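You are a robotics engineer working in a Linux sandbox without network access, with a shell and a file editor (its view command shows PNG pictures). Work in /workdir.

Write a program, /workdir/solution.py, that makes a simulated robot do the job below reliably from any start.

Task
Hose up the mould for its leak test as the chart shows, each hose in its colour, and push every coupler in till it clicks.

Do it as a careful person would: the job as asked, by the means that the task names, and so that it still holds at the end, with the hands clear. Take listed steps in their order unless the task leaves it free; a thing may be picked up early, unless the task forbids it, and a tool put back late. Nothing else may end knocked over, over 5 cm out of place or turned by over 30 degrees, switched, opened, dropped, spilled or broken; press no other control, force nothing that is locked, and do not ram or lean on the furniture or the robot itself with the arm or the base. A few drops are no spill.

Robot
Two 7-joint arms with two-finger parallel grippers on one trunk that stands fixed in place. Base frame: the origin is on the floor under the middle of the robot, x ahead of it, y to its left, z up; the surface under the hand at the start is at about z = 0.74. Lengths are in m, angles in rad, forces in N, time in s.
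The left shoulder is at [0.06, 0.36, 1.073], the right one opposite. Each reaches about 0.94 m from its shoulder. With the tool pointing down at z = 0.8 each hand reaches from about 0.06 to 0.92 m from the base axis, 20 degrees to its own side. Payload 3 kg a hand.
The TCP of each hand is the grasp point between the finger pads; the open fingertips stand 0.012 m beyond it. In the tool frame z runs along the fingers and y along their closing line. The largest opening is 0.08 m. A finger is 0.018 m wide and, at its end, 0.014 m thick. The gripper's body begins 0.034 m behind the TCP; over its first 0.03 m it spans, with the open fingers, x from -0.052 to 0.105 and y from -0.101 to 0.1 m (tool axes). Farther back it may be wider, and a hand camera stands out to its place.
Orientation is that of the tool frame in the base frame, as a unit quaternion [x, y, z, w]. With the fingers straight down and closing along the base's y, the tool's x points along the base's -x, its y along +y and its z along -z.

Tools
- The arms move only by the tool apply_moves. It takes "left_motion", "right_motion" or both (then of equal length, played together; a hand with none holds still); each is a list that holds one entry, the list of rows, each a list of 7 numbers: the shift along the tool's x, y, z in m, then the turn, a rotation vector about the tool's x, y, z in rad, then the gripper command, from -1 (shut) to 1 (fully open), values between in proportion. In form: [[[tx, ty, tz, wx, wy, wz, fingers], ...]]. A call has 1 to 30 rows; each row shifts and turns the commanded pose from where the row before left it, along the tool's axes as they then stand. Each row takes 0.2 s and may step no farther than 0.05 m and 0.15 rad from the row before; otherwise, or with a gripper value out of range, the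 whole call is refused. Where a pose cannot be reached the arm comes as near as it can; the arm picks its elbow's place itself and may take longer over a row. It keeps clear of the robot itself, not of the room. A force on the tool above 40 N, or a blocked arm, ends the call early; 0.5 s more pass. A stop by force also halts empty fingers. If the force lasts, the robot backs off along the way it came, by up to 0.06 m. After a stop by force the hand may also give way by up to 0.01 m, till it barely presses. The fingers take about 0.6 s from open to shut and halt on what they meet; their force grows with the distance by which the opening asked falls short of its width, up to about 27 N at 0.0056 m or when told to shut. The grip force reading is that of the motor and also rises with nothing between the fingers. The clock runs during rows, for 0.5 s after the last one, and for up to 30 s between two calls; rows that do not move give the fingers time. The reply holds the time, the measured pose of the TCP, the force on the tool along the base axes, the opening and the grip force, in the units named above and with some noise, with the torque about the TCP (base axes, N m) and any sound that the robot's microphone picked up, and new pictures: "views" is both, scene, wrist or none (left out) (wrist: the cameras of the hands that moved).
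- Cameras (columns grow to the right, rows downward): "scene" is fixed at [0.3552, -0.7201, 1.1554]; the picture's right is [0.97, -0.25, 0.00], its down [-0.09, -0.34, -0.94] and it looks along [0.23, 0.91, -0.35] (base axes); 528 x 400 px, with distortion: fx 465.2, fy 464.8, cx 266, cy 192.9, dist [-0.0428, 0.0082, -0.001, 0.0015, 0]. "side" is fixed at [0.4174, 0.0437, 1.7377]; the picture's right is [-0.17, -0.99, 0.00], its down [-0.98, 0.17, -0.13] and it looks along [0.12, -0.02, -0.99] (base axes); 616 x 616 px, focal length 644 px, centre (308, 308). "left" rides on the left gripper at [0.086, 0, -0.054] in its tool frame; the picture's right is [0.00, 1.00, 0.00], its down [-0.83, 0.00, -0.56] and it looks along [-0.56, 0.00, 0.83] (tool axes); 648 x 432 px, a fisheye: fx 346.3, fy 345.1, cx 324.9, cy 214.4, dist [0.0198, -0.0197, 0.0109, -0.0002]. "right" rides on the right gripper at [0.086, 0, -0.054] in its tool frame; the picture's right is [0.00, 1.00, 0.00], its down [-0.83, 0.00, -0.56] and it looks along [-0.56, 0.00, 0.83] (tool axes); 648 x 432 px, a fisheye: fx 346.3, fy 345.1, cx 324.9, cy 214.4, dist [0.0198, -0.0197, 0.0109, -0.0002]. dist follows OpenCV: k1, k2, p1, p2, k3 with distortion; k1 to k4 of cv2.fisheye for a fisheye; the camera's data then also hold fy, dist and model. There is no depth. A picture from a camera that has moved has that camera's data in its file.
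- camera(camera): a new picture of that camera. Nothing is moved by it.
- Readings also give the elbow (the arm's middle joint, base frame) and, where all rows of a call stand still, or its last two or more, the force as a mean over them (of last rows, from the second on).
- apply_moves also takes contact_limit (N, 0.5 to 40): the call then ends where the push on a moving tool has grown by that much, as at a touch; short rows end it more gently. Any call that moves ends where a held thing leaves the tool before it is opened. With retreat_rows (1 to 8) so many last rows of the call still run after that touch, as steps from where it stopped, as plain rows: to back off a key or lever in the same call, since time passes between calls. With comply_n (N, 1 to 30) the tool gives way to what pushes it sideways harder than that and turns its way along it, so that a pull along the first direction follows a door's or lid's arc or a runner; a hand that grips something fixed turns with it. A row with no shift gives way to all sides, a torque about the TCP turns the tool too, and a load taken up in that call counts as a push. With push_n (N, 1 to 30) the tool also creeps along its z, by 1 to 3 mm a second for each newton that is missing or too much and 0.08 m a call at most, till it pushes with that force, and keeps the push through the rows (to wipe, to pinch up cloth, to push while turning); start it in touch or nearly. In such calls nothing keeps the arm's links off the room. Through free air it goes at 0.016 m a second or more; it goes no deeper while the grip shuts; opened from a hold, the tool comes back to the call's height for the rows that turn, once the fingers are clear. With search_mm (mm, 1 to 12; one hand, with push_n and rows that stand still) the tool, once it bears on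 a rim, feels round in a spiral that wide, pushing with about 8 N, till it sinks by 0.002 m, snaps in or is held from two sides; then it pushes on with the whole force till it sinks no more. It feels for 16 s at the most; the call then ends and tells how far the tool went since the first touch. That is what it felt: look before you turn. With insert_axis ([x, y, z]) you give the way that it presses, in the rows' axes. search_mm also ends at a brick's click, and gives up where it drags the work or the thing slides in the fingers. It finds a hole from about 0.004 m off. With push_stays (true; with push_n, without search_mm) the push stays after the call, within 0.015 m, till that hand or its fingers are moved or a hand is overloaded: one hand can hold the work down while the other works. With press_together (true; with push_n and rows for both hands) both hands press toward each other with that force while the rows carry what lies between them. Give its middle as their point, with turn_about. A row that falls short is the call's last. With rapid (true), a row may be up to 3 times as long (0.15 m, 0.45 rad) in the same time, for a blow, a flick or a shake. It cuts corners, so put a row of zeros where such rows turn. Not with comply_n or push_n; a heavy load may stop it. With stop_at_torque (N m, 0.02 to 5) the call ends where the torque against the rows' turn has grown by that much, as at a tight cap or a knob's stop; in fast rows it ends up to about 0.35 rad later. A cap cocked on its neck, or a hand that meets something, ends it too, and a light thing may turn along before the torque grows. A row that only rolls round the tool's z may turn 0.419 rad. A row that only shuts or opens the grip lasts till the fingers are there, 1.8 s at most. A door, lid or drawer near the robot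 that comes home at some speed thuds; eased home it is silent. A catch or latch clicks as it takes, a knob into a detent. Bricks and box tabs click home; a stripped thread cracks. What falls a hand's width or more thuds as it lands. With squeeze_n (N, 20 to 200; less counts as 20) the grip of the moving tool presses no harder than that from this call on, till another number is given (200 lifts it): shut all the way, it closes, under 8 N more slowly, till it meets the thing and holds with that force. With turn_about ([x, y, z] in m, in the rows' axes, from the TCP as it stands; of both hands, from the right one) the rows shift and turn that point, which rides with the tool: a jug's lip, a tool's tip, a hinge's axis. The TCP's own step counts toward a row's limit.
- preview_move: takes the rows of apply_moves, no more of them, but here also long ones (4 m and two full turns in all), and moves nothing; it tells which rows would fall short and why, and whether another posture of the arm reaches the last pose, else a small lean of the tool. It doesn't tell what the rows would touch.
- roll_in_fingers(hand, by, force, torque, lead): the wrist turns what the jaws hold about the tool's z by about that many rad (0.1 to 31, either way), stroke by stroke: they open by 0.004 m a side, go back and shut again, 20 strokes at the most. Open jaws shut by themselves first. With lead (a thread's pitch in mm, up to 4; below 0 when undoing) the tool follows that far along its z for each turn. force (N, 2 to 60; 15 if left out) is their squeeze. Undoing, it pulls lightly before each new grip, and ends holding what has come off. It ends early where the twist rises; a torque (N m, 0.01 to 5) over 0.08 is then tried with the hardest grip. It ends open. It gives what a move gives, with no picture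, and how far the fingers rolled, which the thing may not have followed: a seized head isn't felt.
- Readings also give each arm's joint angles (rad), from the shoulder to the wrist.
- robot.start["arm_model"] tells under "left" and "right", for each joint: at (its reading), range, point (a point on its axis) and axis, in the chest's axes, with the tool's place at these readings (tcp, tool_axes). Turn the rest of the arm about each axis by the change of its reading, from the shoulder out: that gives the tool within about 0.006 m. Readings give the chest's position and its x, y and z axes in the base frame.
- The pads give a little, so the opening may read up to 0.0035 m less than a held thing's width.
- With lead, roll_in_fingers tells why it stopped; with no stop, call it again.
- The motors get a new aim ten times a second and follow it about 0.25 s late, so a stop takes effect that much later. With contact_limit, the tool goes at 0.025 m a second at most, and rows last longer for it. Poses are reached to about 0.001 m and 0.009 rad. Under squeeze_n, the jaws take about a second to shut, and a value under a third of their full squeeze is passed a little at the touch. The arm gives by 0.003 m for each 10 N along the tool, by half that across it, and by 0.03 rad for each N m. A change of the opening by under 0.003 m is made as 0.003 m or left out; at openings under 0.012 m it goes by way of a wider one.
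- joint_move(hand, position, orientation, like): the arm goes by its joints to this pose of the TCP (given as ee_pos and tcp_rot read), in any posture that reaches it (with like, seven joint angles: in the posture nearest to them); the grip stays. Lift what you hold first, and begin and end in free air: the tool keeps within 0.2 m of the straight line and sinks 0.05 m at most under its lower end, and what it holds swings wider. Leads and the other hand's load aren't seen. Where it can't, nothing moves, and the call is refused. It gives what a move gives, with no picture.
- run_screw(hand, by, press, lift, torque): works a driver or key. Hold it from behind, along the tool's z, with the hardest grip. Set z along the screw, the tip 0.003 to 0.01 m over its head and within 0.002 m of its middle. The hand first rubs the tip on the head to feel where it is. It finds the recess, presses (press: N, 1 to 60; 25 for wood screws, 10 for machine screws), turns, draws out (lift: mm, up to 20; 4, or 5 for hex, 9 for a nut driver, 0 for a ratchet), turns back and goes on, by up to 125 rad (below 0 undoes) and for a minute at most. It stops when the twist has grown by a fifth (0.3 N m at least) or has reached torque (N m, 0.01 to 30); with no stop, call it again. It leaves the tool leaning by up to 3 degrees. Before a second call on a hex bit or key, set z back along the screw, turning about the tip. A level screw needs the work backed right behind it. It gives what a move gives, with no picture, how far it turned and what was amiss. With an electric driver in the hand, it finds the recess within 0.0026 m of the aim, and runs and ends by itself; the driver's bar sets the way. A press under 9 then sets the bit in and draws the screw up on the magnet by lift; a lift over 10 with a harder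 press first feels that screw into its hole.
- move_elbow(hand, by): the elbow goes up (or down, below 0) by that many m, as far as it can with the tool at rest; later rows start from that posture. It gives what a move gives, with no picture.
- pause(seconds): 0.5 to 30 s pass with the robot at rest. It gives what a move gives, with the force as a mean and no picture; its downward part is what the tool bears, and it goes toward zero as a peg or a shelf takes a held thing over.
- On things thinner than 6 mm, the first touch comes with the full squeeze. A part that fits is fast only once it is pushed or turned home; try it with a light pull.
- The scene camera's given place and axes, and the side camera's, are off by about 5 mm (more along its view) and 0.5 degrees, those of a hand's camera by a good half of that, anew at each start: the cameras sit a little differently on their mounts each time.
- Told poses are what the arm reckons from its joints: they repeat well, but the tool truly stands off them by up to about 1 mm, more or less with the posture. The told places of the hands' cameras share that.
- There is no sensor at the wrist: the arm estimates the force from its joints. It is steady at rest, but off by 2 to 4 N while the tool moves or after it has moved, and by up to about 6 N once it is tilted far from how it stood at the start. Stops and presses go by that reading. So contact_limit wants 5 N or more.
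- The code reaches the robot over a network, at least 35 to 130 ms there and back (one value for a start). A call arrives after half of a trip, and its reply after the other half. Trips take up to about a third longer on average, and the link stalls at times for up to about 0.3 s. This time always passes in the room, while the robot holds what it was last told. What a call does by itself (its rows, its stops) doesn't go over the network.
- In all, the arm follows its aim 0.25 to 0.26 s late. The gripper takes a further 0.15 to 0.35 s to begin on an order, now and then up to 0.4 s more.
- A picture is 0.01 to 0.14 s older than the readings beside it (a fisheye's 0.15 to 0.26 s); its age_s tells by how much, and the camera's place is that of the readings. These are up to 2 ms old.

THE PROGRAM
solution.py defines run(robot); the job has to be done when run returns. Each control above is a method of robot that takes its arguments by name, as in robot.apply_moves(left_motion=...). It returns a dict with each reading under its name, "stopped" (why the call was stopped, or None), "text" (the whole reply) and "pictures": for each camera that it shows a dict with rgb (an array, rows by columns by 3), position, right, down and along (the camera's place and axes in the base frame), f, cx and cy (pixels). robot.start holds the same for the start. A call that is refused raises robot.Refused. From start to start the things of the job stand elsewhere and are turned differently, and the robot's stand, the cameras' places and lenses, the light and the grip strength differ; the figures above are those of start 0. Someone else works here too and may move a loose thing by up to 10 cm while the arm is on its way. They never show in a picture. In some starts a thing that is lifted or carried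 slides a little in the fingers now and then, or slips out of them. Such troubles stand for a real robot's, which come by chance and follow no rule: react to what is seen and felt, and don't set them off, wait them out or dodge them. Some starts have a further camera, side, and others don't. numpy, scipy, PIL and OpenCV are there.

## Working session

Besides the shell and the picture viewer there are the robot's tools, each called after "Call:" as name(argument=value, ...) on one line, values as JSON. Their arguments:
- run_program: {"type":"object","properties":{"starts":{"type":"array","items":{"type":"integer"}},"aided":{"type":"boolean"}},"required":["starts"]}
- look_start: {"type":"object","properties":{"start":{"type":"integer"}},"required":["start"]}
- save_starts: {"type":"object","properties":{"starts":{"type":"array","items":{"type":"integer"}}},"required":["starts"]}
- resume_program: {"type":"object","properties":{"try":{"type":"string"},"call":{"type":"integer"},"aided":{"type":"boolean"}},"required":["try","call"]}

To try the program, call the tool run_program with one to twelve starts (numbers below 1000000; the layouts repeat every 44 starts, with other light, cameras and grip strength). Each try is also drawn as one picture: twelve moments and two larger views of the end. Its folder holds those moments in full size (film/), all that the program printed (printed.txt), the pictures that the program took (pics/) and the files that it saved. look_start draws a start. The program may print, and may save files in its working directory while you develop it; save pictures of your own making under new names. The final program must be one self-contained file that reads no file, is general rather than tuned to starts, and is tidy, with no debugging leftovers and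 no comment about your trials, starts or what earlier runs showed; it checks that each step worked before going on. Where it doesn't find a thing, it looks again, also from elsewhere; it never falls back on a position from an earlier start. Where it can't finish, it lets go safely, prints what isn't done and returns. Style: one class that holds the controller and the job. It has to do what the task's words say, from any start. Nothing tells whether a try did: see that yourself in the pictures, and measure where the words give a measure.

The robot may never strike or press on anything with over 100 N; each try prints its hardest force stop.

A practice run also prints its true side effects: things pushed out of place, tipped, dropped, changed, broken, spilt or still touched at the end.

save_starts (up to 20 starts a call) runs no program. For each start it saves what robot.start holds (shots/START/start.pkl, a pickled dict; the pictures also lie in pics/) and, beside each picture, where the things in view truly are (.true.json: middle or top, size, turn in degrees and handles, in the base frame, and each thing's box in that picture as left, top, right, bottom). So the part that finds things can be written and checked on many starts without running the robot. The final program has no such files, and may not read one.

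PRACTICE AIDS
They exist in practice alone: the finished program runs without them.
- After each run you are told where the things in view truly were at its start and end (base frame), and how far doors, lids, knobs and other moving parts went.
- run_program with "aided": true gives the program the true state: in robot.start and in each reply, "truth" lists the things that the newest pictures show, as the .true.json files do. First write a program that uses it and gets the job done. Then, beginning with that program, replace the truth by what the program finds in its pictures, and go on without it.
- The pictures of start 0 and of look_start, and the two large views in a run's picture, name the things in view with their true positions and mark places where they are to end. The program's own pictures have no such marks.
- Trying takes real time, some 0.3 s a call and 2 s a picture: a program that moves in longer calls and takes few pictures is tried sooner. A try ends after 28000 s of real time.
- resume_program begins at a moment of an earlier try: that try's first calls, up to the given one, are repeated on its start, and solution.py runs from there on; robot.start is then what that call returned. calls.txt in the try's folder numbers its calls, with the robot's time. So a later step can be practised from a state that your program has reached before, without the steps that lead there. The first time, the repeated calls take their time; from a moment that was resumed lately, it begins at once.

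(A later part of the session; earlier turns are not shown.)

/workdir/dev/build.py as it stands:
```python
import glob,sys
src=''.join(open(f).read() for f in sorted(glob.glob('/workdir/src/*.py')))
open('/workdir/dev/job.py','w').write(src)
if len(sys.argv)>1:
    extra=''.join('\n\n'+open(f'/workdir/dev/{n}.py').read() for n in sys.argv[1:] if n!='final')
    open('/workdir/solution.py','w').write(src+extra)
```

```bash
cd /workdir; cp -r src tmp/src_031; python3 dev/build.py final; cp solution.py tmp/final_032.py; awk 'length>120' solution.py | wc -l; grep -n "^class \|^def \|open(\|print(" solution.py; python3 -m pyflakes solution.py 2>&1 | head; python3 - <<'E'
import ast,re
s=open('/workdir/solution.py').read(); t=ast.parse(s)
names=[n.name for n in ast.walk(t) if isinstance(n,ast.FunctionDef)]
print([n for n in names if len(re.findall(r'\b'+n+r'\b',s))<2])
consts=[x.id for n in t.body if isinstance(n,ast.Assign) for tt in n.targets for x in ast.walk(tt) if isinstance(x,ast.Name)]
print([n for n in consts if len(re.findall(r'\b'+n+r'\b',s))<2])
print([n.name for n in ast.walk(t) if isinstance(n,ast.FunctionDef) and not ast.get_docstring(n)])
E
wc solution.py
```

```text
0
83:def turn(vector):
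88:def unit(vectors):
93:def ramp(values, low, high):
98:def heading(yaw, pitch=0.0):
104:def within_blocks(points, margin=0.0):
110:def tool_axes(yaw=0.0, tilt=0.0, roll=0.0):
115:class HoseJob:
221:                print(f"The {hand} arm keeps its posture.")
1103:                print("The mould's ports were not found.")
1105:            print(f"The robot refused a move: {refusal}")
1108:            print(f"Not done: the {hose.colour} hose from {hose.first} to {hose.second}.")
1111:def run(robot):
python3.13: No module named pyflakes
['__init__']
[]
['__init__', 'frame_of', 'misses', 'residuals']
 1113  7406 61937 solution.py
```

Call:
run_program(starts=[50028,50029,50030,50031,50032,50033,50034,50035,50036,50037,50038])

```text
start 50028: the program ran to its end; ended at 659 s after 281 calls; force stops 0; side effects: none; picture: runs/032_start50028/film.png
truly, at the start (base frame, m): blue hose middle [0.473, 0.055, 0.744]; blue coupler middle [0.582, 0.032, 0.748], turned -112.0 degrees; blue coupler middle [0.566, -0.007, 0.748], turned -112.0 degrees; blue hose middle [0.524, 0.148, 0.744]; blue coupler middle [0.635, 0.161, 0.748], turned -94.0 degrees; blue coupler middle [0.632, 0.119, 0.748], turned -94.0 degrees; red hose middle [0.491, 0.278, 0.744]; red coupler middle [0.599, 0.254, 0.748], turned -114.0 degrees; red coupler middle [0.582, 0.215, 0.748], turned -114.0 degrees; red hose middle [0.528, -0.145, 0.744]; red coupler middle [0.629, -0.098, 0.748], turned -76.0 degrees; red coupler middle [0.639, -0.139, 0.748], turned -76.0 degrees; black hose middle [0.467, -0.225, 0.744]; black coupler middle [0.557, -0.182, 0.748], turned -77.0 degrees; black coupler middle [0.567, -0.223, 0.748], turned -77.0 degrees; guide bush middle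 [0.62, 0.38, 0.753], turned -90.0 degrees
truly, at the end (base frame, m): blue hose middle [0.571, -0.064, 0.77]; blue coupler middle [0.678, -0.01, 0.782], turned -90.0 degrees; blue coupler middle [0.678, -0.115, 0.782], turned -91.0 degrees; blue hose middle [0.574, 0.14, 0.767]; blue coupler middle [0.678, 0.21, 0.782], turned -89.0 degrees; blue coupler middle [0.678, 0.07, 0.782], turned -90.0 degrees; red hose middle [0.571, 0.085, 0.77]; red coupler middle [0.678, 0.14, 0.782], turned -90.0 degrees; red coupler middle [0.678, 0.03, 0.782], turned -90.0 degrees; red hose middle [0.578, -0.143, 0.771]; red coupler middle [0.678, -0.051, 0.782], turned -89.0 degrees; red coupler middle [0.678, -0.235, 0.782], turned -91.0 degrees; black hose middle [0.582, -0.174, 0.768]; black coupler middle [0.678, -0.155, 0.782], turned -90.0 degrees; black coupler middle [0.678, -0.195, 0.782], turned -90.0 degrees; guide bush middle [0.62, 0.44, 0.753], turned -90.0 degrees

start 50029: the program ran to its end; ended at 710 s after 302 calls; force stops 0; side effects: none; picture: runs/032_start50029/film.png
truly, at the start (base frame, m): blue hose middle [0.585, 0.048, 0.744]; blue coupler middle [0.673, 0.115, 0.748], turned -64.0 degrees; blue coupler middle [0.692, 0.077, 0.748], turned -63.0 degrees; blue hose middle [0.553, 0.279, 0.744]; blue coupler middle [0.657, 0.24, 0.748], turned -121.0 degrees; blue coupler middle [0.636, 0.204, 0.748], turned -121.0 degrees; red hose middle [0.561, 0.375, 0.744]; red coupler middle [0.668, 0.348, 0.748], turned -115.0 degrees; red coupler middle [0.651, 0.31, 0.748], turned -115.0 degrees; red hose middle [0.572, -0.029, 0.744]; red coupler middle [0.677, 0.008, 0.748], turned -81.0 degrees; red coupler middle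 [0.683, -0.034, 0.748], turned -81.0 degrees; black hose middle [0.58, -0.125, 0.744]; black coupler middle [0.667, -0.078, 0.748], turned -74.0 degrees; black coupler middle [0.679, -0.118, 0.748], turned -74.0 degrees; locating ring middle [0.525, 0.48, 0.745], turned -90.0 degrees
truly, at the end (base frame, m): blue hose middle [0.621, 0.036, 0.771]; blue coupler middle [0.728, 0.09, 0.782], turned -90.0 degrees; blue coupler middle [0.728, -0.015, 0.782], turned -90.0 degrees; blue hose middle [0.624, 0.24, 0.767]; blue coupler middle [0.728, 0.31, 0.782], turned -89.0 degrees; blue coupler middle [0.728, 0.17, 0.782], turned -90.0 degrees; red hose middle [0.621, 0.185, 0.769]; red coupler middle [0.728, 0.24, 0.782], turned -90.0 degrees; red coupler middle [0.728, 0.13, 0.782], turned -90.0 degrees; red hose middle [0.628, -0.042, 0.771]; red coupler middle [0.728, 0.05, 0.782], turned -89.0 degrees; red coupler middle [0.727, -0.134, 0.782], turned -92.0 degrees; black hose middle [0.631, -0.074, 0.768]; black coupler middle [0.728, -0.055, 0.782], turned -90.0 degrees; black coupler middle [0.728, -0.095, 0.782], turned -90.0 degrees; guide bush middle [0.67, 0.48, 0.753], turned -90.0 degrees

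start 50030: the program ran to its end; ended at 706 s after 297 calls; force stops 0; side effects: none; picture: runs/032_start50030/film.png
truly, at the start (base frame, m): blue hose middle [0.601, -0.068, 0.748]; blue coupler middle [0.711, -0.055, 0.748], turned -92.0 degrees; blue coupler middle [0.71, -0.078, 0.748], turned -85.0 degrees; blue hose middle [0.564, -0.011, 0.746]; blue coupler middle [0.637, 0.071, 0.748], turned -51.0 degrees; blue coupler middle [0.65, 0.055, 0.748], turned -43.0 degrees; red hose middle [0.691, 0.195, 0.744]; red coupler middle [0.783, 0.257, 0.748], turned -67.0 degrees; red coupler middle [0.8, 0.219, 0.748], turned -67.0 degrees; red hose middle [0.601, -0.179, 0.744]; red coupler middle [0.699, -0.128, 0.748], turned -73.0 degrees; red coupler middle [0.711, -0.168, 0.748], turned -73.0 degrees; black hose middle [0.554, -0.286, 0.744]; black coupler middle [0.64, -0.236, 0.748], turned -72.0 degrees; black coupler middle [0.653, -0.276, 0.748], turned -72.0 degrees; locating ring middle [0.575, 0.33, 0.745], turned -90.0 degrees
truly, at the end (base frame, m): blue hose middle [0.671, -0.113, 0.771]; blue coupler middle [0.778, -0.06, 0.782], turned -90.0 degrees; blue coupler middle [0.778, -0.165, 0.782], turned -90.0 degrees; blue hose middle [0.674, 0.091, 0.768]; blue coupler middle [0.778, 0.16, 0.782], turned -90.0 degrees; blue coupler middle [0.778, 0.02, 0.782], turned -90.0 degrees; red hose middle [0.671, 0.035, 0.77]; red coupler middle [0.778, 0.09, 0.782], turned -90.0 degrees; red coupler middle [0.778, -0.02, 0.782], turned -90.0 degrees; red hose middle [0.679, -0.192, 0.77]; red coupler middle [0.778, -0.1, 0.782], turned -89.0 degrees; red coupler middle [0.778, -0.284, 0.782], turned -91.0 degrees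; black hose middle [0.682, -0.224, 0.767]; black coupler middle [0.778, -0.205, 0.782], turned -90.0 degrees; black coupler middle [0.778, -0.245, 0.782], turned -90.0 degrees; sprue bush middle [0.648, 0.495, 0.759], turned -90.0 degrees

start 50031: the program ran to its end; ended at 714 s after 297 calls; force stops 0; side effects: none; picture: runs/032_start50031/film.png
truly, at the start (base frame, m): blue hose middle [0.617, 0.033, 0.744]; blue coupler middle [0.732, 0.026, 0.748], turned -105.0 degrees; blue coupler middle [0.707, -0.037, 0.748], turned -116.0 degrees; blue hose middle [0.555, 0.116, 0.747]; blue coupler middle [0.667, 0.12, 0.749], turned 104.0 degrees; blue coupler middle [0.652, 0.177, 0.749], turned 111.0 degrees; red hose middle [0.619, 0.307, 0.744]; red coupler middle [0.724, 0.266, 0.748], turned -127.0 degrees; red coupler middle [0.698, 0.233, 0.748], turned -127.0 degrees; red hose middle [0.563, -0.135, 0.744]; red coupler middle [0.66, -0.082, 0.748], turned -72.0 degrees; red coupler middle [0.673, -0.122, 0.748], turned -72.0 degrees; black hose middle [0.61, -0.284, 0.744]; black coupler middle [0.676, -0.21, 0.748], turned -54.0 degrees; black coupler middle [0.701, -0.243, 0.748], turned -54.0 degrees; return spring middle [0.655, 0.385, 0.75], turned -90.0 degrees
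truly, at the end (base frame, m): blue hose middle [0.671, -0.064, 0.771]; blue coupler middle [0.778, -0.01, 0.782], turned -89.0 degrees; blue coupler middle [0.778, -0.115, 0.782], turned -90.0 degrees; blue hose middle [0.674, 0.14, 0.773]; blue coupler middle [0.778, 0.07, 0.782], turned 89.0 degrees; blue coupler middle [0.778, 0.21, 0.782], turned 91.0 degrees; red hose middle [0.671, 0.079, 0.773]; red coupler middle [0.778, 0.14, 0.782], turned -89.0 degrees; red coupler middle [0.778, 0.03, 0.782], turned -90.0 degrees; red hose middle [0.678, -0.143, 0.77]; red coupler middle [0.778, -0.051, 0.782], turned -88.0 degrees; red coupler middle [0.778, -0.234, 0.782], turned -92.0 degrees; black hose middle [0.682, -0.174, 0.768]; black coupler middle [0.778, -0.155, 0.782], turned -90.0 degrees; black coupler middle [0.778, -0.195, 0.782], turned -90.0 degrees; guide bush middle [0.72, 0.44, 0.753], turned -90.0 degrees

start 50032: the program ran to its end; ended at 741 s after 309 calls; force stops 1, the hardest at 40 N; side effects: none; picture: runs/032_start50032/film.png
truly, at the start (base frame, m): blue hose middle [0.595, 0.071, 0.746]; blue coupler middle [0.68, 0.143, 0.748], turned -61.0 degrees; blue coupler middle [0.703, 0.104, 0.748], turned -62.0 degrees; blue hose middle [0.55, 0.244, 0.744]; blue coupler middle [0.662, 0.248, 0.748], turned -99.0 degrees; blue coupler middle [0.655, 0.207, 0.748], turned -99.0 degrees; red hose middle [0.561, 0.329, 0.744]; red coupler middle [0.659, 0.38, 0.748], turned -74.0 degrees; red coupler middle [0.671, 0.34, 0.748], turned -74.0 degrees; red hose middle [0.532, 0.069, 0.751]; red coupler middle [0.637, 0.041, 0.749], turned -116.0 degrees; red coupler middle [0.628, 0.016, 0.749], turned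 -110.0 degrees; black hose middle [0.552, -0.151, 0.744]; black coupler middle [0.641, -0.105, 0.748], turned -75.0 degrees; black coupler middle [0.652, -0.146, 0.748], turned -75.0 degrees; locating ring middle [0.525, 0.48, 0.745], turned -90.0 degrees
truly, at the end (base frame, m): blue hose middle [0.621, 0.037, 0.77]; blue coupler middle [0.728, 0.09, 0.782], turned -90.0 degrees; blue coupler middle [0.728, -0.015, 0.782], turned -90.0 degrees; blue hose middle [0.624, 0.24, 0.767]; blue coupler middle [0.728, 0.31, 0.782], turned -90.0 degrees; blue coupler middle [0.728, 0.171, 0.782], turned -91.0 degrees; red hose middle [0.621, 0.186, 0.77]; red coupler middle [0.728, 0.24, 0.782], turned -90.0 degrees; red coupler middle [0.727, 0.13, 0.781], turned -91.0 degrees; red hose middle [0.629, -0.042, 0.77]; red coupler middle [0.728, 0.05, 0.782], turned -89.0 degrees; red coupler middle [0.728, -0.134, 0.782], turned -92.0 degrees; black hose middle [0.632, -0.074, 0.767]; black coupler middle [0.728, -0.055, 0.782], turned -90.0 degrees; black coupler middle [0.728, -0.095, 0.782], turned -90.0 degrees; guide bush middle [0.67, 0.48, 0.753], turned -90.0 degrees

start 50033: the program ran to its end; ended at 796 s after 321 calls; force stops 0; side effects: none; picture: runs/032_start50033/film.png
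truly, at the start (base frame, m): blue hose middle [0.519, 0.023, 0.744]; blue coupler middle [0.62, 0.069, 0.748], turned -76.0 degrees; blue coupler middle [0.63, 0.028, 0.748], turned -76.0 degrees; blue hose middle [0.581, 0.183, 0.744]; blue coupler middle [0.692, 0.173, 0.748], turned -106.0 degrees; blue coupler middle [0.68, 0.132, 0.748], turned -106.0 degrees; red hose middle [0.512, 0.285, 0.744]; red coupler middle [0.622, 0.27, 0.748], turned -109.0 degrees; red coupler middle [0.608, 0.23, 0.748], turned -109.0 degrees; red hose middle [0.516, -0.074, 0.744]; red coupler middle [0.619, -0.034, 0.748], turned -79.0 degrees; red coupler middle [0.627, -0.075, 0.748], turned -79.0 degrees; black hose middle [0.592, -0.15, 0.744]; black coupler middle [0.69, -0.17, 0.748], turned -114.0 degrees; black coupler middle [0.673, -0.209, 0.748], turned -114.0 degrees; guide bush middle [0.67, 0.43, 0.753], turned -90.0 degrees
truly, at the end (base frame, m): blue hose middle [0.621, -0.013, 0.77]; blue coupler middle [0.728, 0.04, 0.782], turned -90.0 degrees; blue coupler middle [0.728, -0.065, 0.782], turned -90.0 degrees; blue hose middle [0.624, 0.19, 0.767]; blue coupler middle [0.728, 0.26, 0.782], turned -89.0 degrees; blue coupler middle [0.728, 0.12, 0.782], turned -90.0 degrees; red hose middle [0.621, 0.135, 0.77]; red coupler middle [0.728, 0.19, 0.782], turned -90.0 degrees; red coupler middle [0.728, 0.08, 0.782], turned -90.0 degrees; red hose middle [0.629, -0.093, 0.77]; red coupler middle [0.728, 0.0, 0.782], turned -89.0 degrees; red coupler middle [0.728, -0.185, 0.782], turned -91.0 degrees; black hose middle [0.632, -0.124, 0.767]; black coupler middle [0.728, -0.105, 0.782], turned -90.0 degrees; black coupler middle [0.728, -0.145, 0.782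], turned -90.0 degrees; guide bush middle [0.67, 0.43, 0.753], turned -90.0 degrees

start 50034: the program ran to its end; ended at 846 s after 343 calls; force stops 0; side effects: none; picture: runs/032_start50034/film.png
truly, at the start (base frame, m): blue hose middle [0.526, 0.076, 0.744]; blue coupler middle [0.62, 0.135, 0.748], turned -69.0 degrees; blue coupler middle [0.636, 0.096, 0.748], turned -69.0 degrees; blue hose middle [0.466, 0.21, 0.744]; blue coupler middle [0.572, 0.243, 0.748], turned -83.0 degrees; blue coupler middle [0.577, 0.202, 0.748], turned -83.0 degrees; red hose middle [0.491, 0.285, 0.744]; red coupler middle [0.585, 0.343, 0.748], turned -69.0 degrees; red coupler middle [0.6, 0.304, 0.748], turned -69.0 degrees; red hose middle [0.506, -0.032, 0.744]; red coupler middle [0.611, 0.008, 0.748], turned -79.0 degrees; red coupler middle [0.616, -0.032, 0.748], turned -78.0 degrees; black hose middle [0.608, -0.054, 0.755]; black coupler middle [0.667, -0.132, 0.749], turned -155.0 degrees; black coupler middle [0.646, -0.144, 0.748], turned -146.0 degrees; guide bush middle [0.62, 0.48, 0.753], turned -90.0 degrees
truly, at the end (base frame, m): blue hose middle [0.571, 0.036, 0.77]; blue coupler middle [0.678, 0.09, 0.782], turned -90.0 degrees; blue coupler middle [0.678, -0.015, 0.782], turned -90.0 degrees; blue hose middle [0.574, 0.241, 0.768]; blue coupler middle [0.678, 0.31, 0.782], turned -90.0 degrees; blue coupler middle [0.678, 0.17, 0.782], turned -90.0 degrees; red hose middle [0.571, 0.185, 0.77]; red coupler middle [0.678, 0.24, 0.782], turned -90.0 degrees; red coupler middle [0.678, 0.13, 0.782], turned -90.0 degrees; red hose middle [0.579, -0.043, 0.77]; red coupler middle [0.678, 0.05, 0.782], turned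 -89.0 degrees; red coupler middle [0.678, -0.134, 0.782], turned -91.0 degrees; black hose middle [0.582, -0.074, 0.767]; black coupler middle [0.678, -0.055, 0.782], turned -90.0 degrees; black coupler middle [0.678, -0.095, 0.782], turned -90.0 degrees; guide bush middle [0.62, 0.48, 0.753], turned -90.0 degrees

start 50035: the program ran to its end; ended at 809 s after 340 calls; force stops 0; side effects: none; picture: runs/032_start50035/film.png
truly, at the start (base frame, m): blue hose middle [0.628, 0.013, 0.744]; blue coupler middle [0.722, 0.073, 0.748], turned -68.0 degrees; blue coupler middle [0.737, 0.034, 0.748], turned -68.0 degrees; blue hose middle [0.56, 0.137, 0.744]; blue coupler middle [0.669, 0.156, 0.748], turned -91.0 degrees; blue coupler middle [0.669, 0.114, 0.748], turned -91.0 degrees; red hose middle [0.627, 0.23, 0.744]; red coupler middle [0.724, 0.284, 0.748], turned -72.0 degrees; red coupler middle [0.737, 0.244, 0.748], turned -72.0 degrees; red hose middle [0.572, -0.101, 0.751]; red coupler middle [0.65, -0.028, 0.748], turned 138.0 degrees; red coupler middle [0.672, -0.065, 0.748], turned 106.0 degrees; black hose middle [0.597, -0.096, 0.748]; black coupler middle [0.691, -0.132, 0.748], turned -124.0 degrees; black coupler middle [0.662, -0.173, 0.748], turned -126.0 degrees; locating ring middle [0.575, 0.43, 0.745], turned -90.0 degrees
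truly, at the end (base frame, m): blue hose middle [0.67, -0.014, 0.773]; blue coupler middle [0.778, 0.04, 0.782], turned -89.0 degrees; blue coupler middle [0.778, -0.065, 0.782], turned -90.0 degrees; blue hose middle [0.674, 0.19, 0.767]; blue coupler middle [0.778, 0.26, 0.782], turned -89.0 degrees; blue coupler middle [0.778, 0.12, 0.782], turned -90.0 degrees; red hose middle [0.671, 0.135, 0.77]; red coupler middle [0.778, 0.19, 0.782], turned -90.0 degrees; red coupler middle [0.778, 0.08, 0.782], turned -90.0 degrees; red hose middle [0.679, -0.092, 0.775]; red coupler middle [0.778, -0.184, 0.782], turned 89.0 degrees; red coupler middle [0.778, 0.0, 0.782], turned 91.0 degrees; black hose middle [0.682, -0.124, 0.773]; black coupler middle [0.778, -0.144, 0.782], turned 90.0 degrees; black coupler middle [0.778, -0.105, 0.782], turned 90.0 degrees; guide bush middle [0.72, 0.43, 0.753], turned -90.0 degrees

start 50036: the program ran to its end; ended at 701 s after 296 calls; force stops 0; side effects: none; picture: runs/032_start50036/film.png
truly, at the start (base frame, m): blue hose middle [0.584, 0.038, 0.75]; blue coupler middle [0.693, 0.063, 0.748], turned -88.0 degrees; blue coupler middle [0.693, 0.032, 0.749], turned -81.0 degrees; blue hose middle [0.616, 0.178, 0.744]; blue coupler middle [0.726, 0.195, 0.748], turned -92.0 degrees; blue coupler middle [0.725, 0.153, 0.748], turned -92.0 degrees; red hose middle [0.518, 0.242, 0.744]; red coupler middle [0.627, 0.263, 0.748], turned -90.0 degrees; red coupler middle [0.627, 0.221, 0.748], turned -90.0 degrees; red hose middle [0.615, 0.005, 0.748]; red coupler middle [0.707, -0.052, 0.748], turned 64.0 degrees; red coupler middle [0.684, -0.074, 0.75], turned 33.0 degrees; black hose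 middle [0.585, -0.153, 0.744]; black coupler middle [0.684, -0.166, 0.748], turned -110.0 degrees; black coupler middle [0.67, -0.205, 0.748], turned -109.0 degrees; locating ring middle [0.575, 0.43, 0.745], turned -90.0 degrees
truly, at the end (base frame, m): blue hose middle [0.671, -0.014, 0.77]; blue coupler middle [0.778, 0.04, 0.782], turned -90.0 degrees; blue coupler middle [0.778, -0.065, 0.782], turned -90.0 degrees; blue hose middle [0.674, 0.19, 0.767]; blue coupler middle [0.778, 0.26, 0.782], turned -89.0 degrees; blue coupler middle [0.778, 0.12, 0.782], turned -90.0 degrees; red hose middle [0.671, 0.135, 0.771]; red coupler middle [0.778, 0.19, 0.782], turned -90.0 degrees; red coupler middle [0.778, 0.08, 0.782], turned -90.0 degrees; red hose middle [0.678, -0.092, 0.77]; red coupler middle [0.778, 0.0, 0.782], turned -89.0 degrees; red coupler middle [0.778, -0.184, 0.782], turned -92.0 degrees; black hose middle [0.682, -0.124, 0.767]; black coupler middle [0.778, -0.105, 0.782], turned -90.0 degrees; black coupler middle [0.778, -0.145, 0.782], turned -90.0 degrees; guide bush middle [0.72, 0.43, 0.753], turned -90.0 degrees

start 50037: the program ran to its end; ended at 1013 s after 418 calls; force stops 0; side effects: none; picture: runs/032_start50037/film.png
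truly, at the start (base frame, m): blue hose middle [0.607, 0.029, 0.744]; blue coupler middle [0.714, 0.061, 0.748], turned -84.0 degrees; blue coupler middle [0.718, 0.02, 0.748], turned -84.0 degrees; blue hose middle [0.623, 0.163, 0.744]; blue coupler middle [0.735, 0.159, 0.748], turned -103.0 degrees; blue coupler middle [0.725, 0.118, 0.748], turned -103.0 degrees; red hose middle [0.638, 0.318, 0.744]; red coupler middle [0.749, 0.314, 0.748], turned -103.0 degrees; red coupler middle [0.739, 0.273, 0.748], turned -103.0 degrees; red hose middle [0.642, -0.131, 0.754]; red coupler middle [0.733, -0.072, 0.748], turned 131.0 degrees; red coupler middle [0.741, -0.095, 0.749], turned 102.0 degrees; black hose middle [0.561, -0.117, 0.748]; black coupler middle [0.655, -0.145, 0.749], turned -118.0 degrees; black coupler middle [0.646, -0.167, 0.748], turned -109.0 degrees; locating ring middle [0.575, 0.43, 0.745], turned -90.0 degrees
truly, at the end (base frame, m): blue hose middle [0.67, -0.015, 0.774]; blue coupler middle [0.778, 0.04, 0.782], turned -90.0 degrees; blue coupler middle [0.778, -0.065, 0.782], turned -90.0 degrees; blue hose middle [0.674, 0.19, 0.772]; blue coupler middle [0.778, 0.12, 0.782], turned 90.0 degrees; blue coupler middle [0.778, 0.26, 0.782], turned 91.0 degrees; red hose middle [0.671, 0.135, 0.771]; red coupler middle [0.778, 0.19, 0.781], turned -90.0 degrees; red coupler middle [0.778, 0.08, 0.782], turned -90.0 degrees; red hose middle [0.678, -0.092, 0.776]; red coupler middle [0.778, -0.184, 0.782], turned 89.0 degrees; red coupler middle [0.778, 0.0, 0.782], turned 92.0 degrees; black hose middle [0.681, -0.125, 0.77]; black coupler middle [0.778, -0.105, 0.782], turned -90.0 degrees; black coupler middle [0.778, -0.145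, 0.782], turned -90.0 degrees; guide bush middle [0.72, 0.43, 0.753], turned -90.0 degrees

start 50038: the program ran to its end; ended at 790 s after 324 calls; force stops 0; side effects: none; picture: runs/032_start50038/film.png
truly, at the start (base frame, m): blue hose middle [0.535, 0.016, 0.747]; blue coupler middle [0.637, 0.065, 0.748], turned -75.0 degrees; blue coupler middle [0.645, 0.021, 0.749], turned -76.0 degrees; blue hose middle [0.556, 0.144, 0.744]; blue coupler middle [0.666, 0.166, 0.748], turned -89.0 degrees; blue coupler middle [0.666, 0.124, 0.748], turned -89.0 degrees; red hose middle [0.578, 0.267, 0.744]; red coupler middle [0.689, 0.275, 0.748], turned -97.0 degrees; red coupler middle [0.684, 0.233, 0.748], turned -97.0 degrees; red hose middle [0.549, 0.017, 0.748]; red coupler middle [0.654, -0.024, 0.748], turned -122.0 degrees; red coupler middle [0.626, -0.062, 0.748], turned -124.0 degrees; black hose middle [0.591, -0.198, 0.744]; black coupler middle [0.689, -0.182, 0.748], turned -93.0 degrees; black coupler middle [0.687, -0.224, 0.748], turned -93.0 degrees; locating ring middle [0.525, 0.43, 0.745], turned -90.0 degrees
truly, at the end (base frame, m): blue hose middle [0.621, -0.013, 0.77]; blue coupler middle [0.728, 0.04, 0.782], turned -90.0 degrees; blue coupler middle [0.728, -0.065, 0.782], turned -90.0 degrees; blue hose middle [0.624, 0.19, 0.767]; blue coupler middle [0.728, 0.26, 0.782], turned -89.0 degrees; blue coupler middle [0.728, 0.12, 0.782], turned -90.0 degrees; red hose middle [0.621, 0.135, 0.77]; red coupler middle [0.728, 0.19, 0.781], turned -90.0 degrees; red coupler middle [0.728, 0.08, 0.782], turned -90.0 degrees; red hose middle [0.629, -0.093, 0.77]; red coupler middle [0.728, 0.0,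 0.782], turned -89.0 degrees; red coupler middle [0.728, -0.184, 0.782], turned -91.0 degrees; black hose middle [0.632, -0.124, 0.767]; black coupler middle [0.728, -0.105, 0.782], turned -90.0 degrees; black coupler middle [0.728, -0.145, 0.782], turned -90.0 degrees; guide bush middle [0.67, 0.43, 0.753], turned -90.0 degrees
```

```bash
cd /workdir; for d in runs/02[4-9]*/ runs/03[01]*/; do n=${d%/}; n=${n##*start}; [ -f $d/log.txt ] && echo "$((n%44)) $n $(grep '^RIG left 7' $d/log.txt | cut -d' ' -f4-) $(grep -c TOUCH $d/log.txt)"; done | sort -n | cut -c1-110; ls runs/032_start50032; cat runs/032_start50032/printed.txt; grep -v "apply_moves$" runs/032_start50032/calls.txt | head
```

```text
1 1101 55 [738.5 100.6 739.5] [-0.6  3.  -1.  -0.3  2.4 -2.9] 9
2 2202 44 [789.9 -50.4 738.3] [-1.2 -2.1  4.8  5.4  3.2 -0.7] 7
4 1104 55 [739.9 100.2 739.2] [-1.7 -0.1  0.4 -3.6  2.9 -2.2] 7
4 2204 54 [740.9  99.7 739.9] [-1.2  1.   4.2 -2.5  3.  -3.5] 10
4 2248 53 [739.7 102.1 740.1] [ 0.3 -0.4  4.9  1.3  2.7 -2. ] 9
4 3304 55 [738.8 100.8 737.7] [ 0.8  0.1  3.2  0.1 -3.1  0.2] 10
5 1105 48 [740.1  48.2 739.7] [-2.1 -0.2 -3.  -0.5  4.9 -4.5] 10
6 2206 53 [690.3  99.5 739.8] [ 0.4 -2.  -3.5 -0.5  9.3 -6.3] 10
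6 3306 53 [689.6  99.6 740.2] [-1.6  1.  -4.7  0.9  5.  -6.9] 9
7 1107 49 [789.8  49.7 739.9] [ 0.8 -0.1  1.8 -0.1 10.2  0.6] 8
7 2207 49 [789.8  49.6 739.4] [-3.3  2.3 -0.   0.8  2.8  0.2] 11
7 2251 49 [790.   49.9 739.2] [ 0.7  1.2  0.1 -5.   4.2  5.1] 11
7 3307 50 [788.9  48.8 738.9] [ 0.7  0.   0.9  5.4  3.3 -4.1] 11
8 2208 49 [789.4  50.4 739.4] [ 1.1 -1.5  8.1  4.   0.3 -5.7] 10
9 2209 48 [790.3  49.4 739.8] [ 2.7 -1.6  2.9 -1.4  8.5  2.7] 10
10 2210 50 [740.   48.8 739.3] [-1.9 -0.3  2.  -2.3  0.8  2.3] 10
11 3311 38 [ 739.3 -100.4  739.5] [ 0.5 -1.5 -3.  -2.8  3.5 -3.4] 5
11 55 38 [738.7 -99.3 739.2] [ 0.9  0.3 -4.6 -2.1 -3.1  0.3] 9
12 56 38 [789.  -99.9 739.2] [ 0.4 -0.1 -3.8 -2.1  5.4  5.5] 9
13 2213 52 [788.3 100.  739.1] [ 0.9  1.  -4.8  3.4 -3.6  1.3] 6
14 58 46 [691.1   0.4 738.1] [-2.3  1.1  2.3 -3.4  3.8 -3.4] 9
15 2215 47 [789.2   0.5 739.1] [ 0.9  0.1  0.2 -6.6 -0.9 -1.1] 5
16 60 45 [690.   -1.  739.7] [ 0.2 -2.4  6.6  0.9  6.8 -2. ] 9
17 61 47 [640.4   0.9 739. ] [ 0.5 -1.6  2.7 -3.4  2.3 -1.3] 9
19 2219 49 [640.3  50.1 739.2] [ 1.7 -1.3 -1.7 -1.4 -0.4 -3.2] 9
20 2220 50 [789.6  49.5 739.5] [ 0.2 -0.  -1.  -1.  -0.   1.7] 10
20 64 50 [789.9  49.7 739.7] [-0.5 -0.6  1.2  0.5  3.6  5.9] 10
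22 66 39 [789.8 -99.8 739.3] [ 0.1  0.9 -5.3 -0.5 -3.1  2.8] 9
23 2223 55 [739.7 100.2 739.9] [-2.7  0.7  0.1  1.   5.9 -5.3] 9
23 3323 47 [739.6 100.3 739.7] [-1.9  2.9 -5.3 -2.   4.8 -2.1] 8
24 2224 52 [689.5  50.4 739.4] [-1.3 -0.8 -2.3  3.  -0.2 -7.5] 9
24 3324 52 [690.7  50.7 739.5] [-0.2 -0.9 -0.8  0.  -0.   5.5] 10
24 68 53 [688.7  50.3 739.9] [-0.7  2.4 -6.  -2.8 -1.6  1.7] 10
26 2226 40 [639.6 -50.5 739.2] [ 2.8  1.5  2.4 -4.8 -1.1  3.2] 10
26 70 43 [639.5 -49.  739.3] [-1.9  0.6 -1.6  2.9  1.9  4.8] 6
28 2228 54 [789.7  99.6 739.2] [ 3.3 -1.2  2.6  1.7  1.6  0.7] 7
28 3328 51 [790.7  99.9 738.4] [  1.3   2.3  -1.2  -4.2  10.6 -12.3] 10
28 72 52 [790.  100.  739.2] [ 0.2 -4.5  5.9  3.8  0.2  4.8] 9
29 2229 49 [641.    0.8 740.2] [-1.9 -0.3 -5.9 -1.4  2.9 -6.1] 8
29 3329 48 [639.2  -0.5 738.8] [ 0.3 -0.3 -1.  -1.3  2.5 -0.8] 8
29 73 48 [639.7   0.2 739.7] [ 0.2 -0.2 -1.2  3.3  1.1  0.9] 8
30 2230 50 [689.6  51.4 738.9] [ 1.5 -0.4  3.8  3.8  0.7  1.9] 8
30 74 50 [688.9  51.2 738.7] [-0.2 -1.3  1.4 -1.2  4.3  0. ] 8
31 1131 43 [690.1   0.  739. ] [ 0.2  1.  -0.9 -0.8  1.3 -1.3] 9
32 76 48 [688.9   1.5 739.2] [-1.1  2.2 -1.5  1.5  6.5 -1. ] 9
33 2233 40 [ 689.2 -100.6  739.4] [-1.1  1.4  0.2  2.9 -3.3  1.4] 13
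33 77 39 [690.2 -99.  740. ] [-0.5 -0.7 -3.3  1.9 -3.3 -0.6] 9
34 2234 44 [738.8 -49.5 739.5] [ 1.6 -1.5 -2.  -4.2 -0.4 -2. ] 6
34 78 43 [740.  -49.4 739.5] [0.1 0.7 1.3 5.8 8.7 3.5] 9
35 1135 55 [639.3  99.9 739.6] [-0.7  0.4 -0.7 -2.3  3.  -0.1] 8
36 2236 38 [ 740.3 -100.4  739.9] [-1.4  1.2  0.2  0.6  5.4 -5.2] 10
36 80 41 [ 739.8 -100.5  739.3] [-3.8  0.3  0.9  1.3  8.6  0.5] 9
37 1137 48 [689.6  -0.8 739.7] [-4.1 -0.5  1.8  2.5  6.1 -3.4] 9
38 2238 41 [739.6 -99.9 738.9] [-1.1 -0.1 -2.2 -2.9  5.5 -0.9] 7
38 82 41 [739.6 -99.1 740.3] [ 0.4 -1.3  2.6 -0.7 -2.1  0.9] 8
39 2239 43 [787.9 -48.5 737.8] [-1.6 -0.5  0.4  1.8  1.7  2.1] 8
39 83 40 [790.  -49.4 739.2] [ 4.2 -0.2  2.1  0.6  5.3  3.7] 10
40 1140 43 [639.8 -48.8 738.8] [ 1.4  0.9 -0.5  0.3  0.4 -3. ] 10
41 2241 46 [639.8   0.1 740. ] [ 0.3 -2.5  2.7 -0.9  0.9  1. ] 12
41 85 46 [639.9  -0.4 739.6] [-0.6 -0.7 -0.1 -2.2  2.4  2.5] 8
42 2242 38 [ 739.8 -100.   738.8] [-0.8  2.8 -1.6 -1.8  3.6 -1.2] 5
42 3342 40 [739.1 -99.3 738.9] [-0.8 -2.5 -2.8 -3.3 -1.6  1.1] 7
42 3386 35 [ 739.8 -100.   739.5] [-1.6  4.1  8.1 -1.9  1.7  1.2] 9
43 2243 52 [640.4  49.6 739.7] [-0.6  0.3 -0.2  1.5 -4.3 -0.2] 10
43 87 51 [638.7  50.3 739.4] [ 0.9  0.1 -0.6 -1.8 -6.  -0.4] 13
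calls.txt
film
film.png
pics
printed.txt
solution.py
205 502.8 s joint_move
247 600.4 s joint_move
299 721.1 s joint_move
```

View /workdir/runs/032_start50032/film.png

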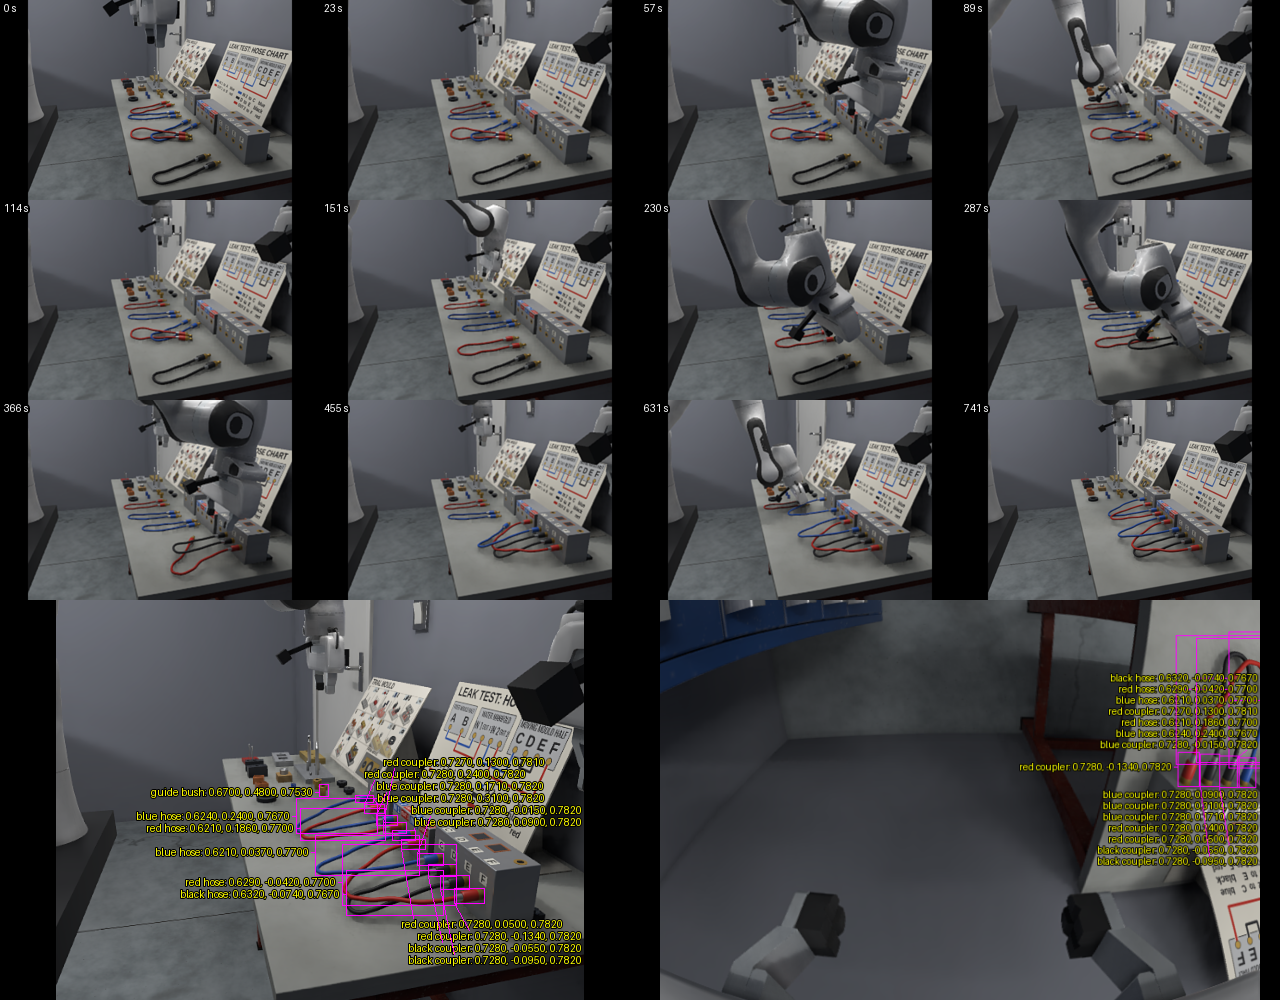

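```bash
cd /workdir; python3 dev/build.py spy
```

```text
(no output)
```

Call:
run_program(starts=[50032,50037])

```text
start 50032: the program ran to its end; ended at 701 s after 304 calls; force stops 0; side effects: none; picture: runs/033_start50032/film.png
truly, at the start (base frame, m): blue hose middle [0.595, 0.071, 0.746]; blue coupler middle [0.68, 0.143, 0.748], turned -61.0 degrees; blue coupler middle [0.703, 0.104, 0.748], turned -62.0 degrees; blue hose middle [0.55, 0.244, 0.744]; blue coupler middle [0.662, 0.248, 0.748], turned -99.0 degrees; blue coupler middle [0.655, 0.207, 0.748], turned -99.0 degrees; red hose middle [0.561, 0.329, 0.744]; red coupler middle [0.659, 0.38, 0.748], turned -74.0 degrees; red coupler middle [0.671, 0.34, 0.748], turned -74.0 degrees; red hose middle [0.532, 0.069, 0.751]; red coupler middle [0.637, 0.041, 0.749], turned -116.0 degrees; red coupler middle [0.628, 0.016, 0.749], turned -110.0 degrees; black hose middle [0.552, -0.151, 0.744]; black coupler middle [0.641, -0.105, 0.748], turned -75.0 degrees; black coupler middle [0.652, -0.146, 0.748], turned -75.0 degrees; locating ring middle [0.525, 0.48, 0.745], turned -90.0 degrees
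truly, at the end (base frame, m): blue hose middle [0.621, 0.037, 0.771]; blue coupler middle [0.728, 0.09, 0.782], turned -90.0 degrees; blue coupler middle [0.728, -0.015, 0.782], turned -90.0 degrees; blue hose middle [0.624, 0.24, 0.767]; blue coupler middle [0.728, 0.31, 0.782], turned -89.0 degrees; blue coupler middle [0.728, 0.17, 0.782], turned -90.0 degrees; red hose middle [0.621, 0.185, 0.77]; red coupler middle [0.728, 0.24, 0.782], turned -90.0 degrees; red coupler middle [0.728, 0.13, 0.782], turned -90.0 degrees; red hose middle [0.629, -0.042, 0.771]; red coupler middle [0.728, 0.05, 0.782], turned -89.0 degrees; red coupler middle [0.728, -0.134, 0.782], turned -91.0 degrees; black hose middle [0.632, -0.073, 0.768]; black coupler middle [0.728, -0.055, 0.782], turned -90.0 degrees; black coupler middle [0.728, -0.095, 0.782], turned -90.0 degrees; guide bush middle [0.67, 0.48, 0.753], turned -90.0 degrees

start 50037: the program ran to its end; ended at 1016 s after 413 calls; force stops 0; side effects: none; picture: runs/033_start50037/film.png
truly, at the start (base frame, m): blue hose middle [0.607, 0.029, 0.744]; blue coupler middle [0.714, 0.061, 0.748], turned -84.0 degrees; blue coupler middle [0.718, 0.02, 0.748], turned -84.0 degrees; blue hose middle [0.623, 0.163, 0.744]; blue coupler middle [0.735, 0.159, 0.748], turned -103.0 degrees; blue coupler middle [0.725, 0.118, 0.748], turned -103.0 degrees; red hose middle [0.638, 0.318, 0.744]; red coupler middle [0.749, 0.314, 0.748], turned -103.0 degrees; red coupler middle [0.739, 0.273, 0.748], turned -103.0 degrees; red hose middle [0.642, -0.131, 0.754]; red coupler middle [0.733, -0.072, 0.748], turned 131.0 degrees; red coupler middle [0.741, -0.095, 0.749], turned 102.0 degrees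; black hose middle [0.561, -0.117, 0.748]; black coupler middle [0.655, -0.145, 0.749], turned -118.0 degrees; black coupler middle [0.646, -0.167, 0.748], turned -109.0 degrees; locating ring middle [0.575, 0.43, 0.745], turned -90.0 degrees
truly, at the end (base frame, m): blue hose middle [0.67, -0.014, 0.774]; blue coupler middle [0.778, 0.04, 0.782], turned -90.0 degrees; blue coupler middle [0.778, -0.065, 0.782], turned -90.0 degrees; blue hose middle [0.674, 0.19, 0.773]; blue coupler middle [0.778, 0.12, 0.782], turned 90.0 degrees; blue coupler middle [0.778, 0.26, 0.782], turned 90.0 degrees; red hose middle [0.671, 0.135, 0.772]; red coupler middle [0.778, 0.19, 0.782], turned -90.0 degrees; red coupler middle [0.778, 0.08, 0.782], turned -90.0 degrees; red hose middle [0.678, -0.092, 0.776]; red coupler middle [0.778, -0.184, 0.782], turned 89.0 degrees; red coupler middle [0.778, 0.0, 0.782], turned 91.0 degrees; black hose middle [0.681, -0.124, 0.769]; black coupler middle [0.778, -0.105, 0.782], turned -90.0 degrees; black coupler middle [0.778, -0.145, 0.782], turned -89.0 degrees; guide bush middle [0.72, 0.43, 0.753], turned -90.0 degrees
```

```bash
cd /workdir; python3 dev/build.py final; python3 dev/sum.py '033_*' | tr -d "'j" | cut -c1-900; grep "^RIG" runs/033_start50032/log.txt; grep -B6 -A4 FORCE40 runs/033*/log.txt | cut -c1-220
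```

```text
50032:  l1r l2rh l3r D E F OUT2 C IN2 A IN1 OUT1 B  => t=701 cycles 14 []
50037:  l1b l2bh l3rh l4bh D E F!p!i l8r F OUT2 C IN2*stop*!i IN2 A IN1 l16r OUT1 B  => t=1016 cycles 19 []
RIG left 2 16 [741.3 102.2 739.9] [ 3.  -1.4 -1.7  0.5 -1.3 -2.6]
RIG left 7 54 [740.6 101.5 739.2] [ 2.7 -2.1 -1.5  0.1 -3.2 -2.1]
RIG right 2 16 [738.1 100.1 740.3] [ 3.  -3.7 -1.1  2.1  1.5  0.6]
RIG right 7 53 [738.  100.6 741.8] [ 3.6 -3.3 -2.4 -0.2  0.4  2. ]
```

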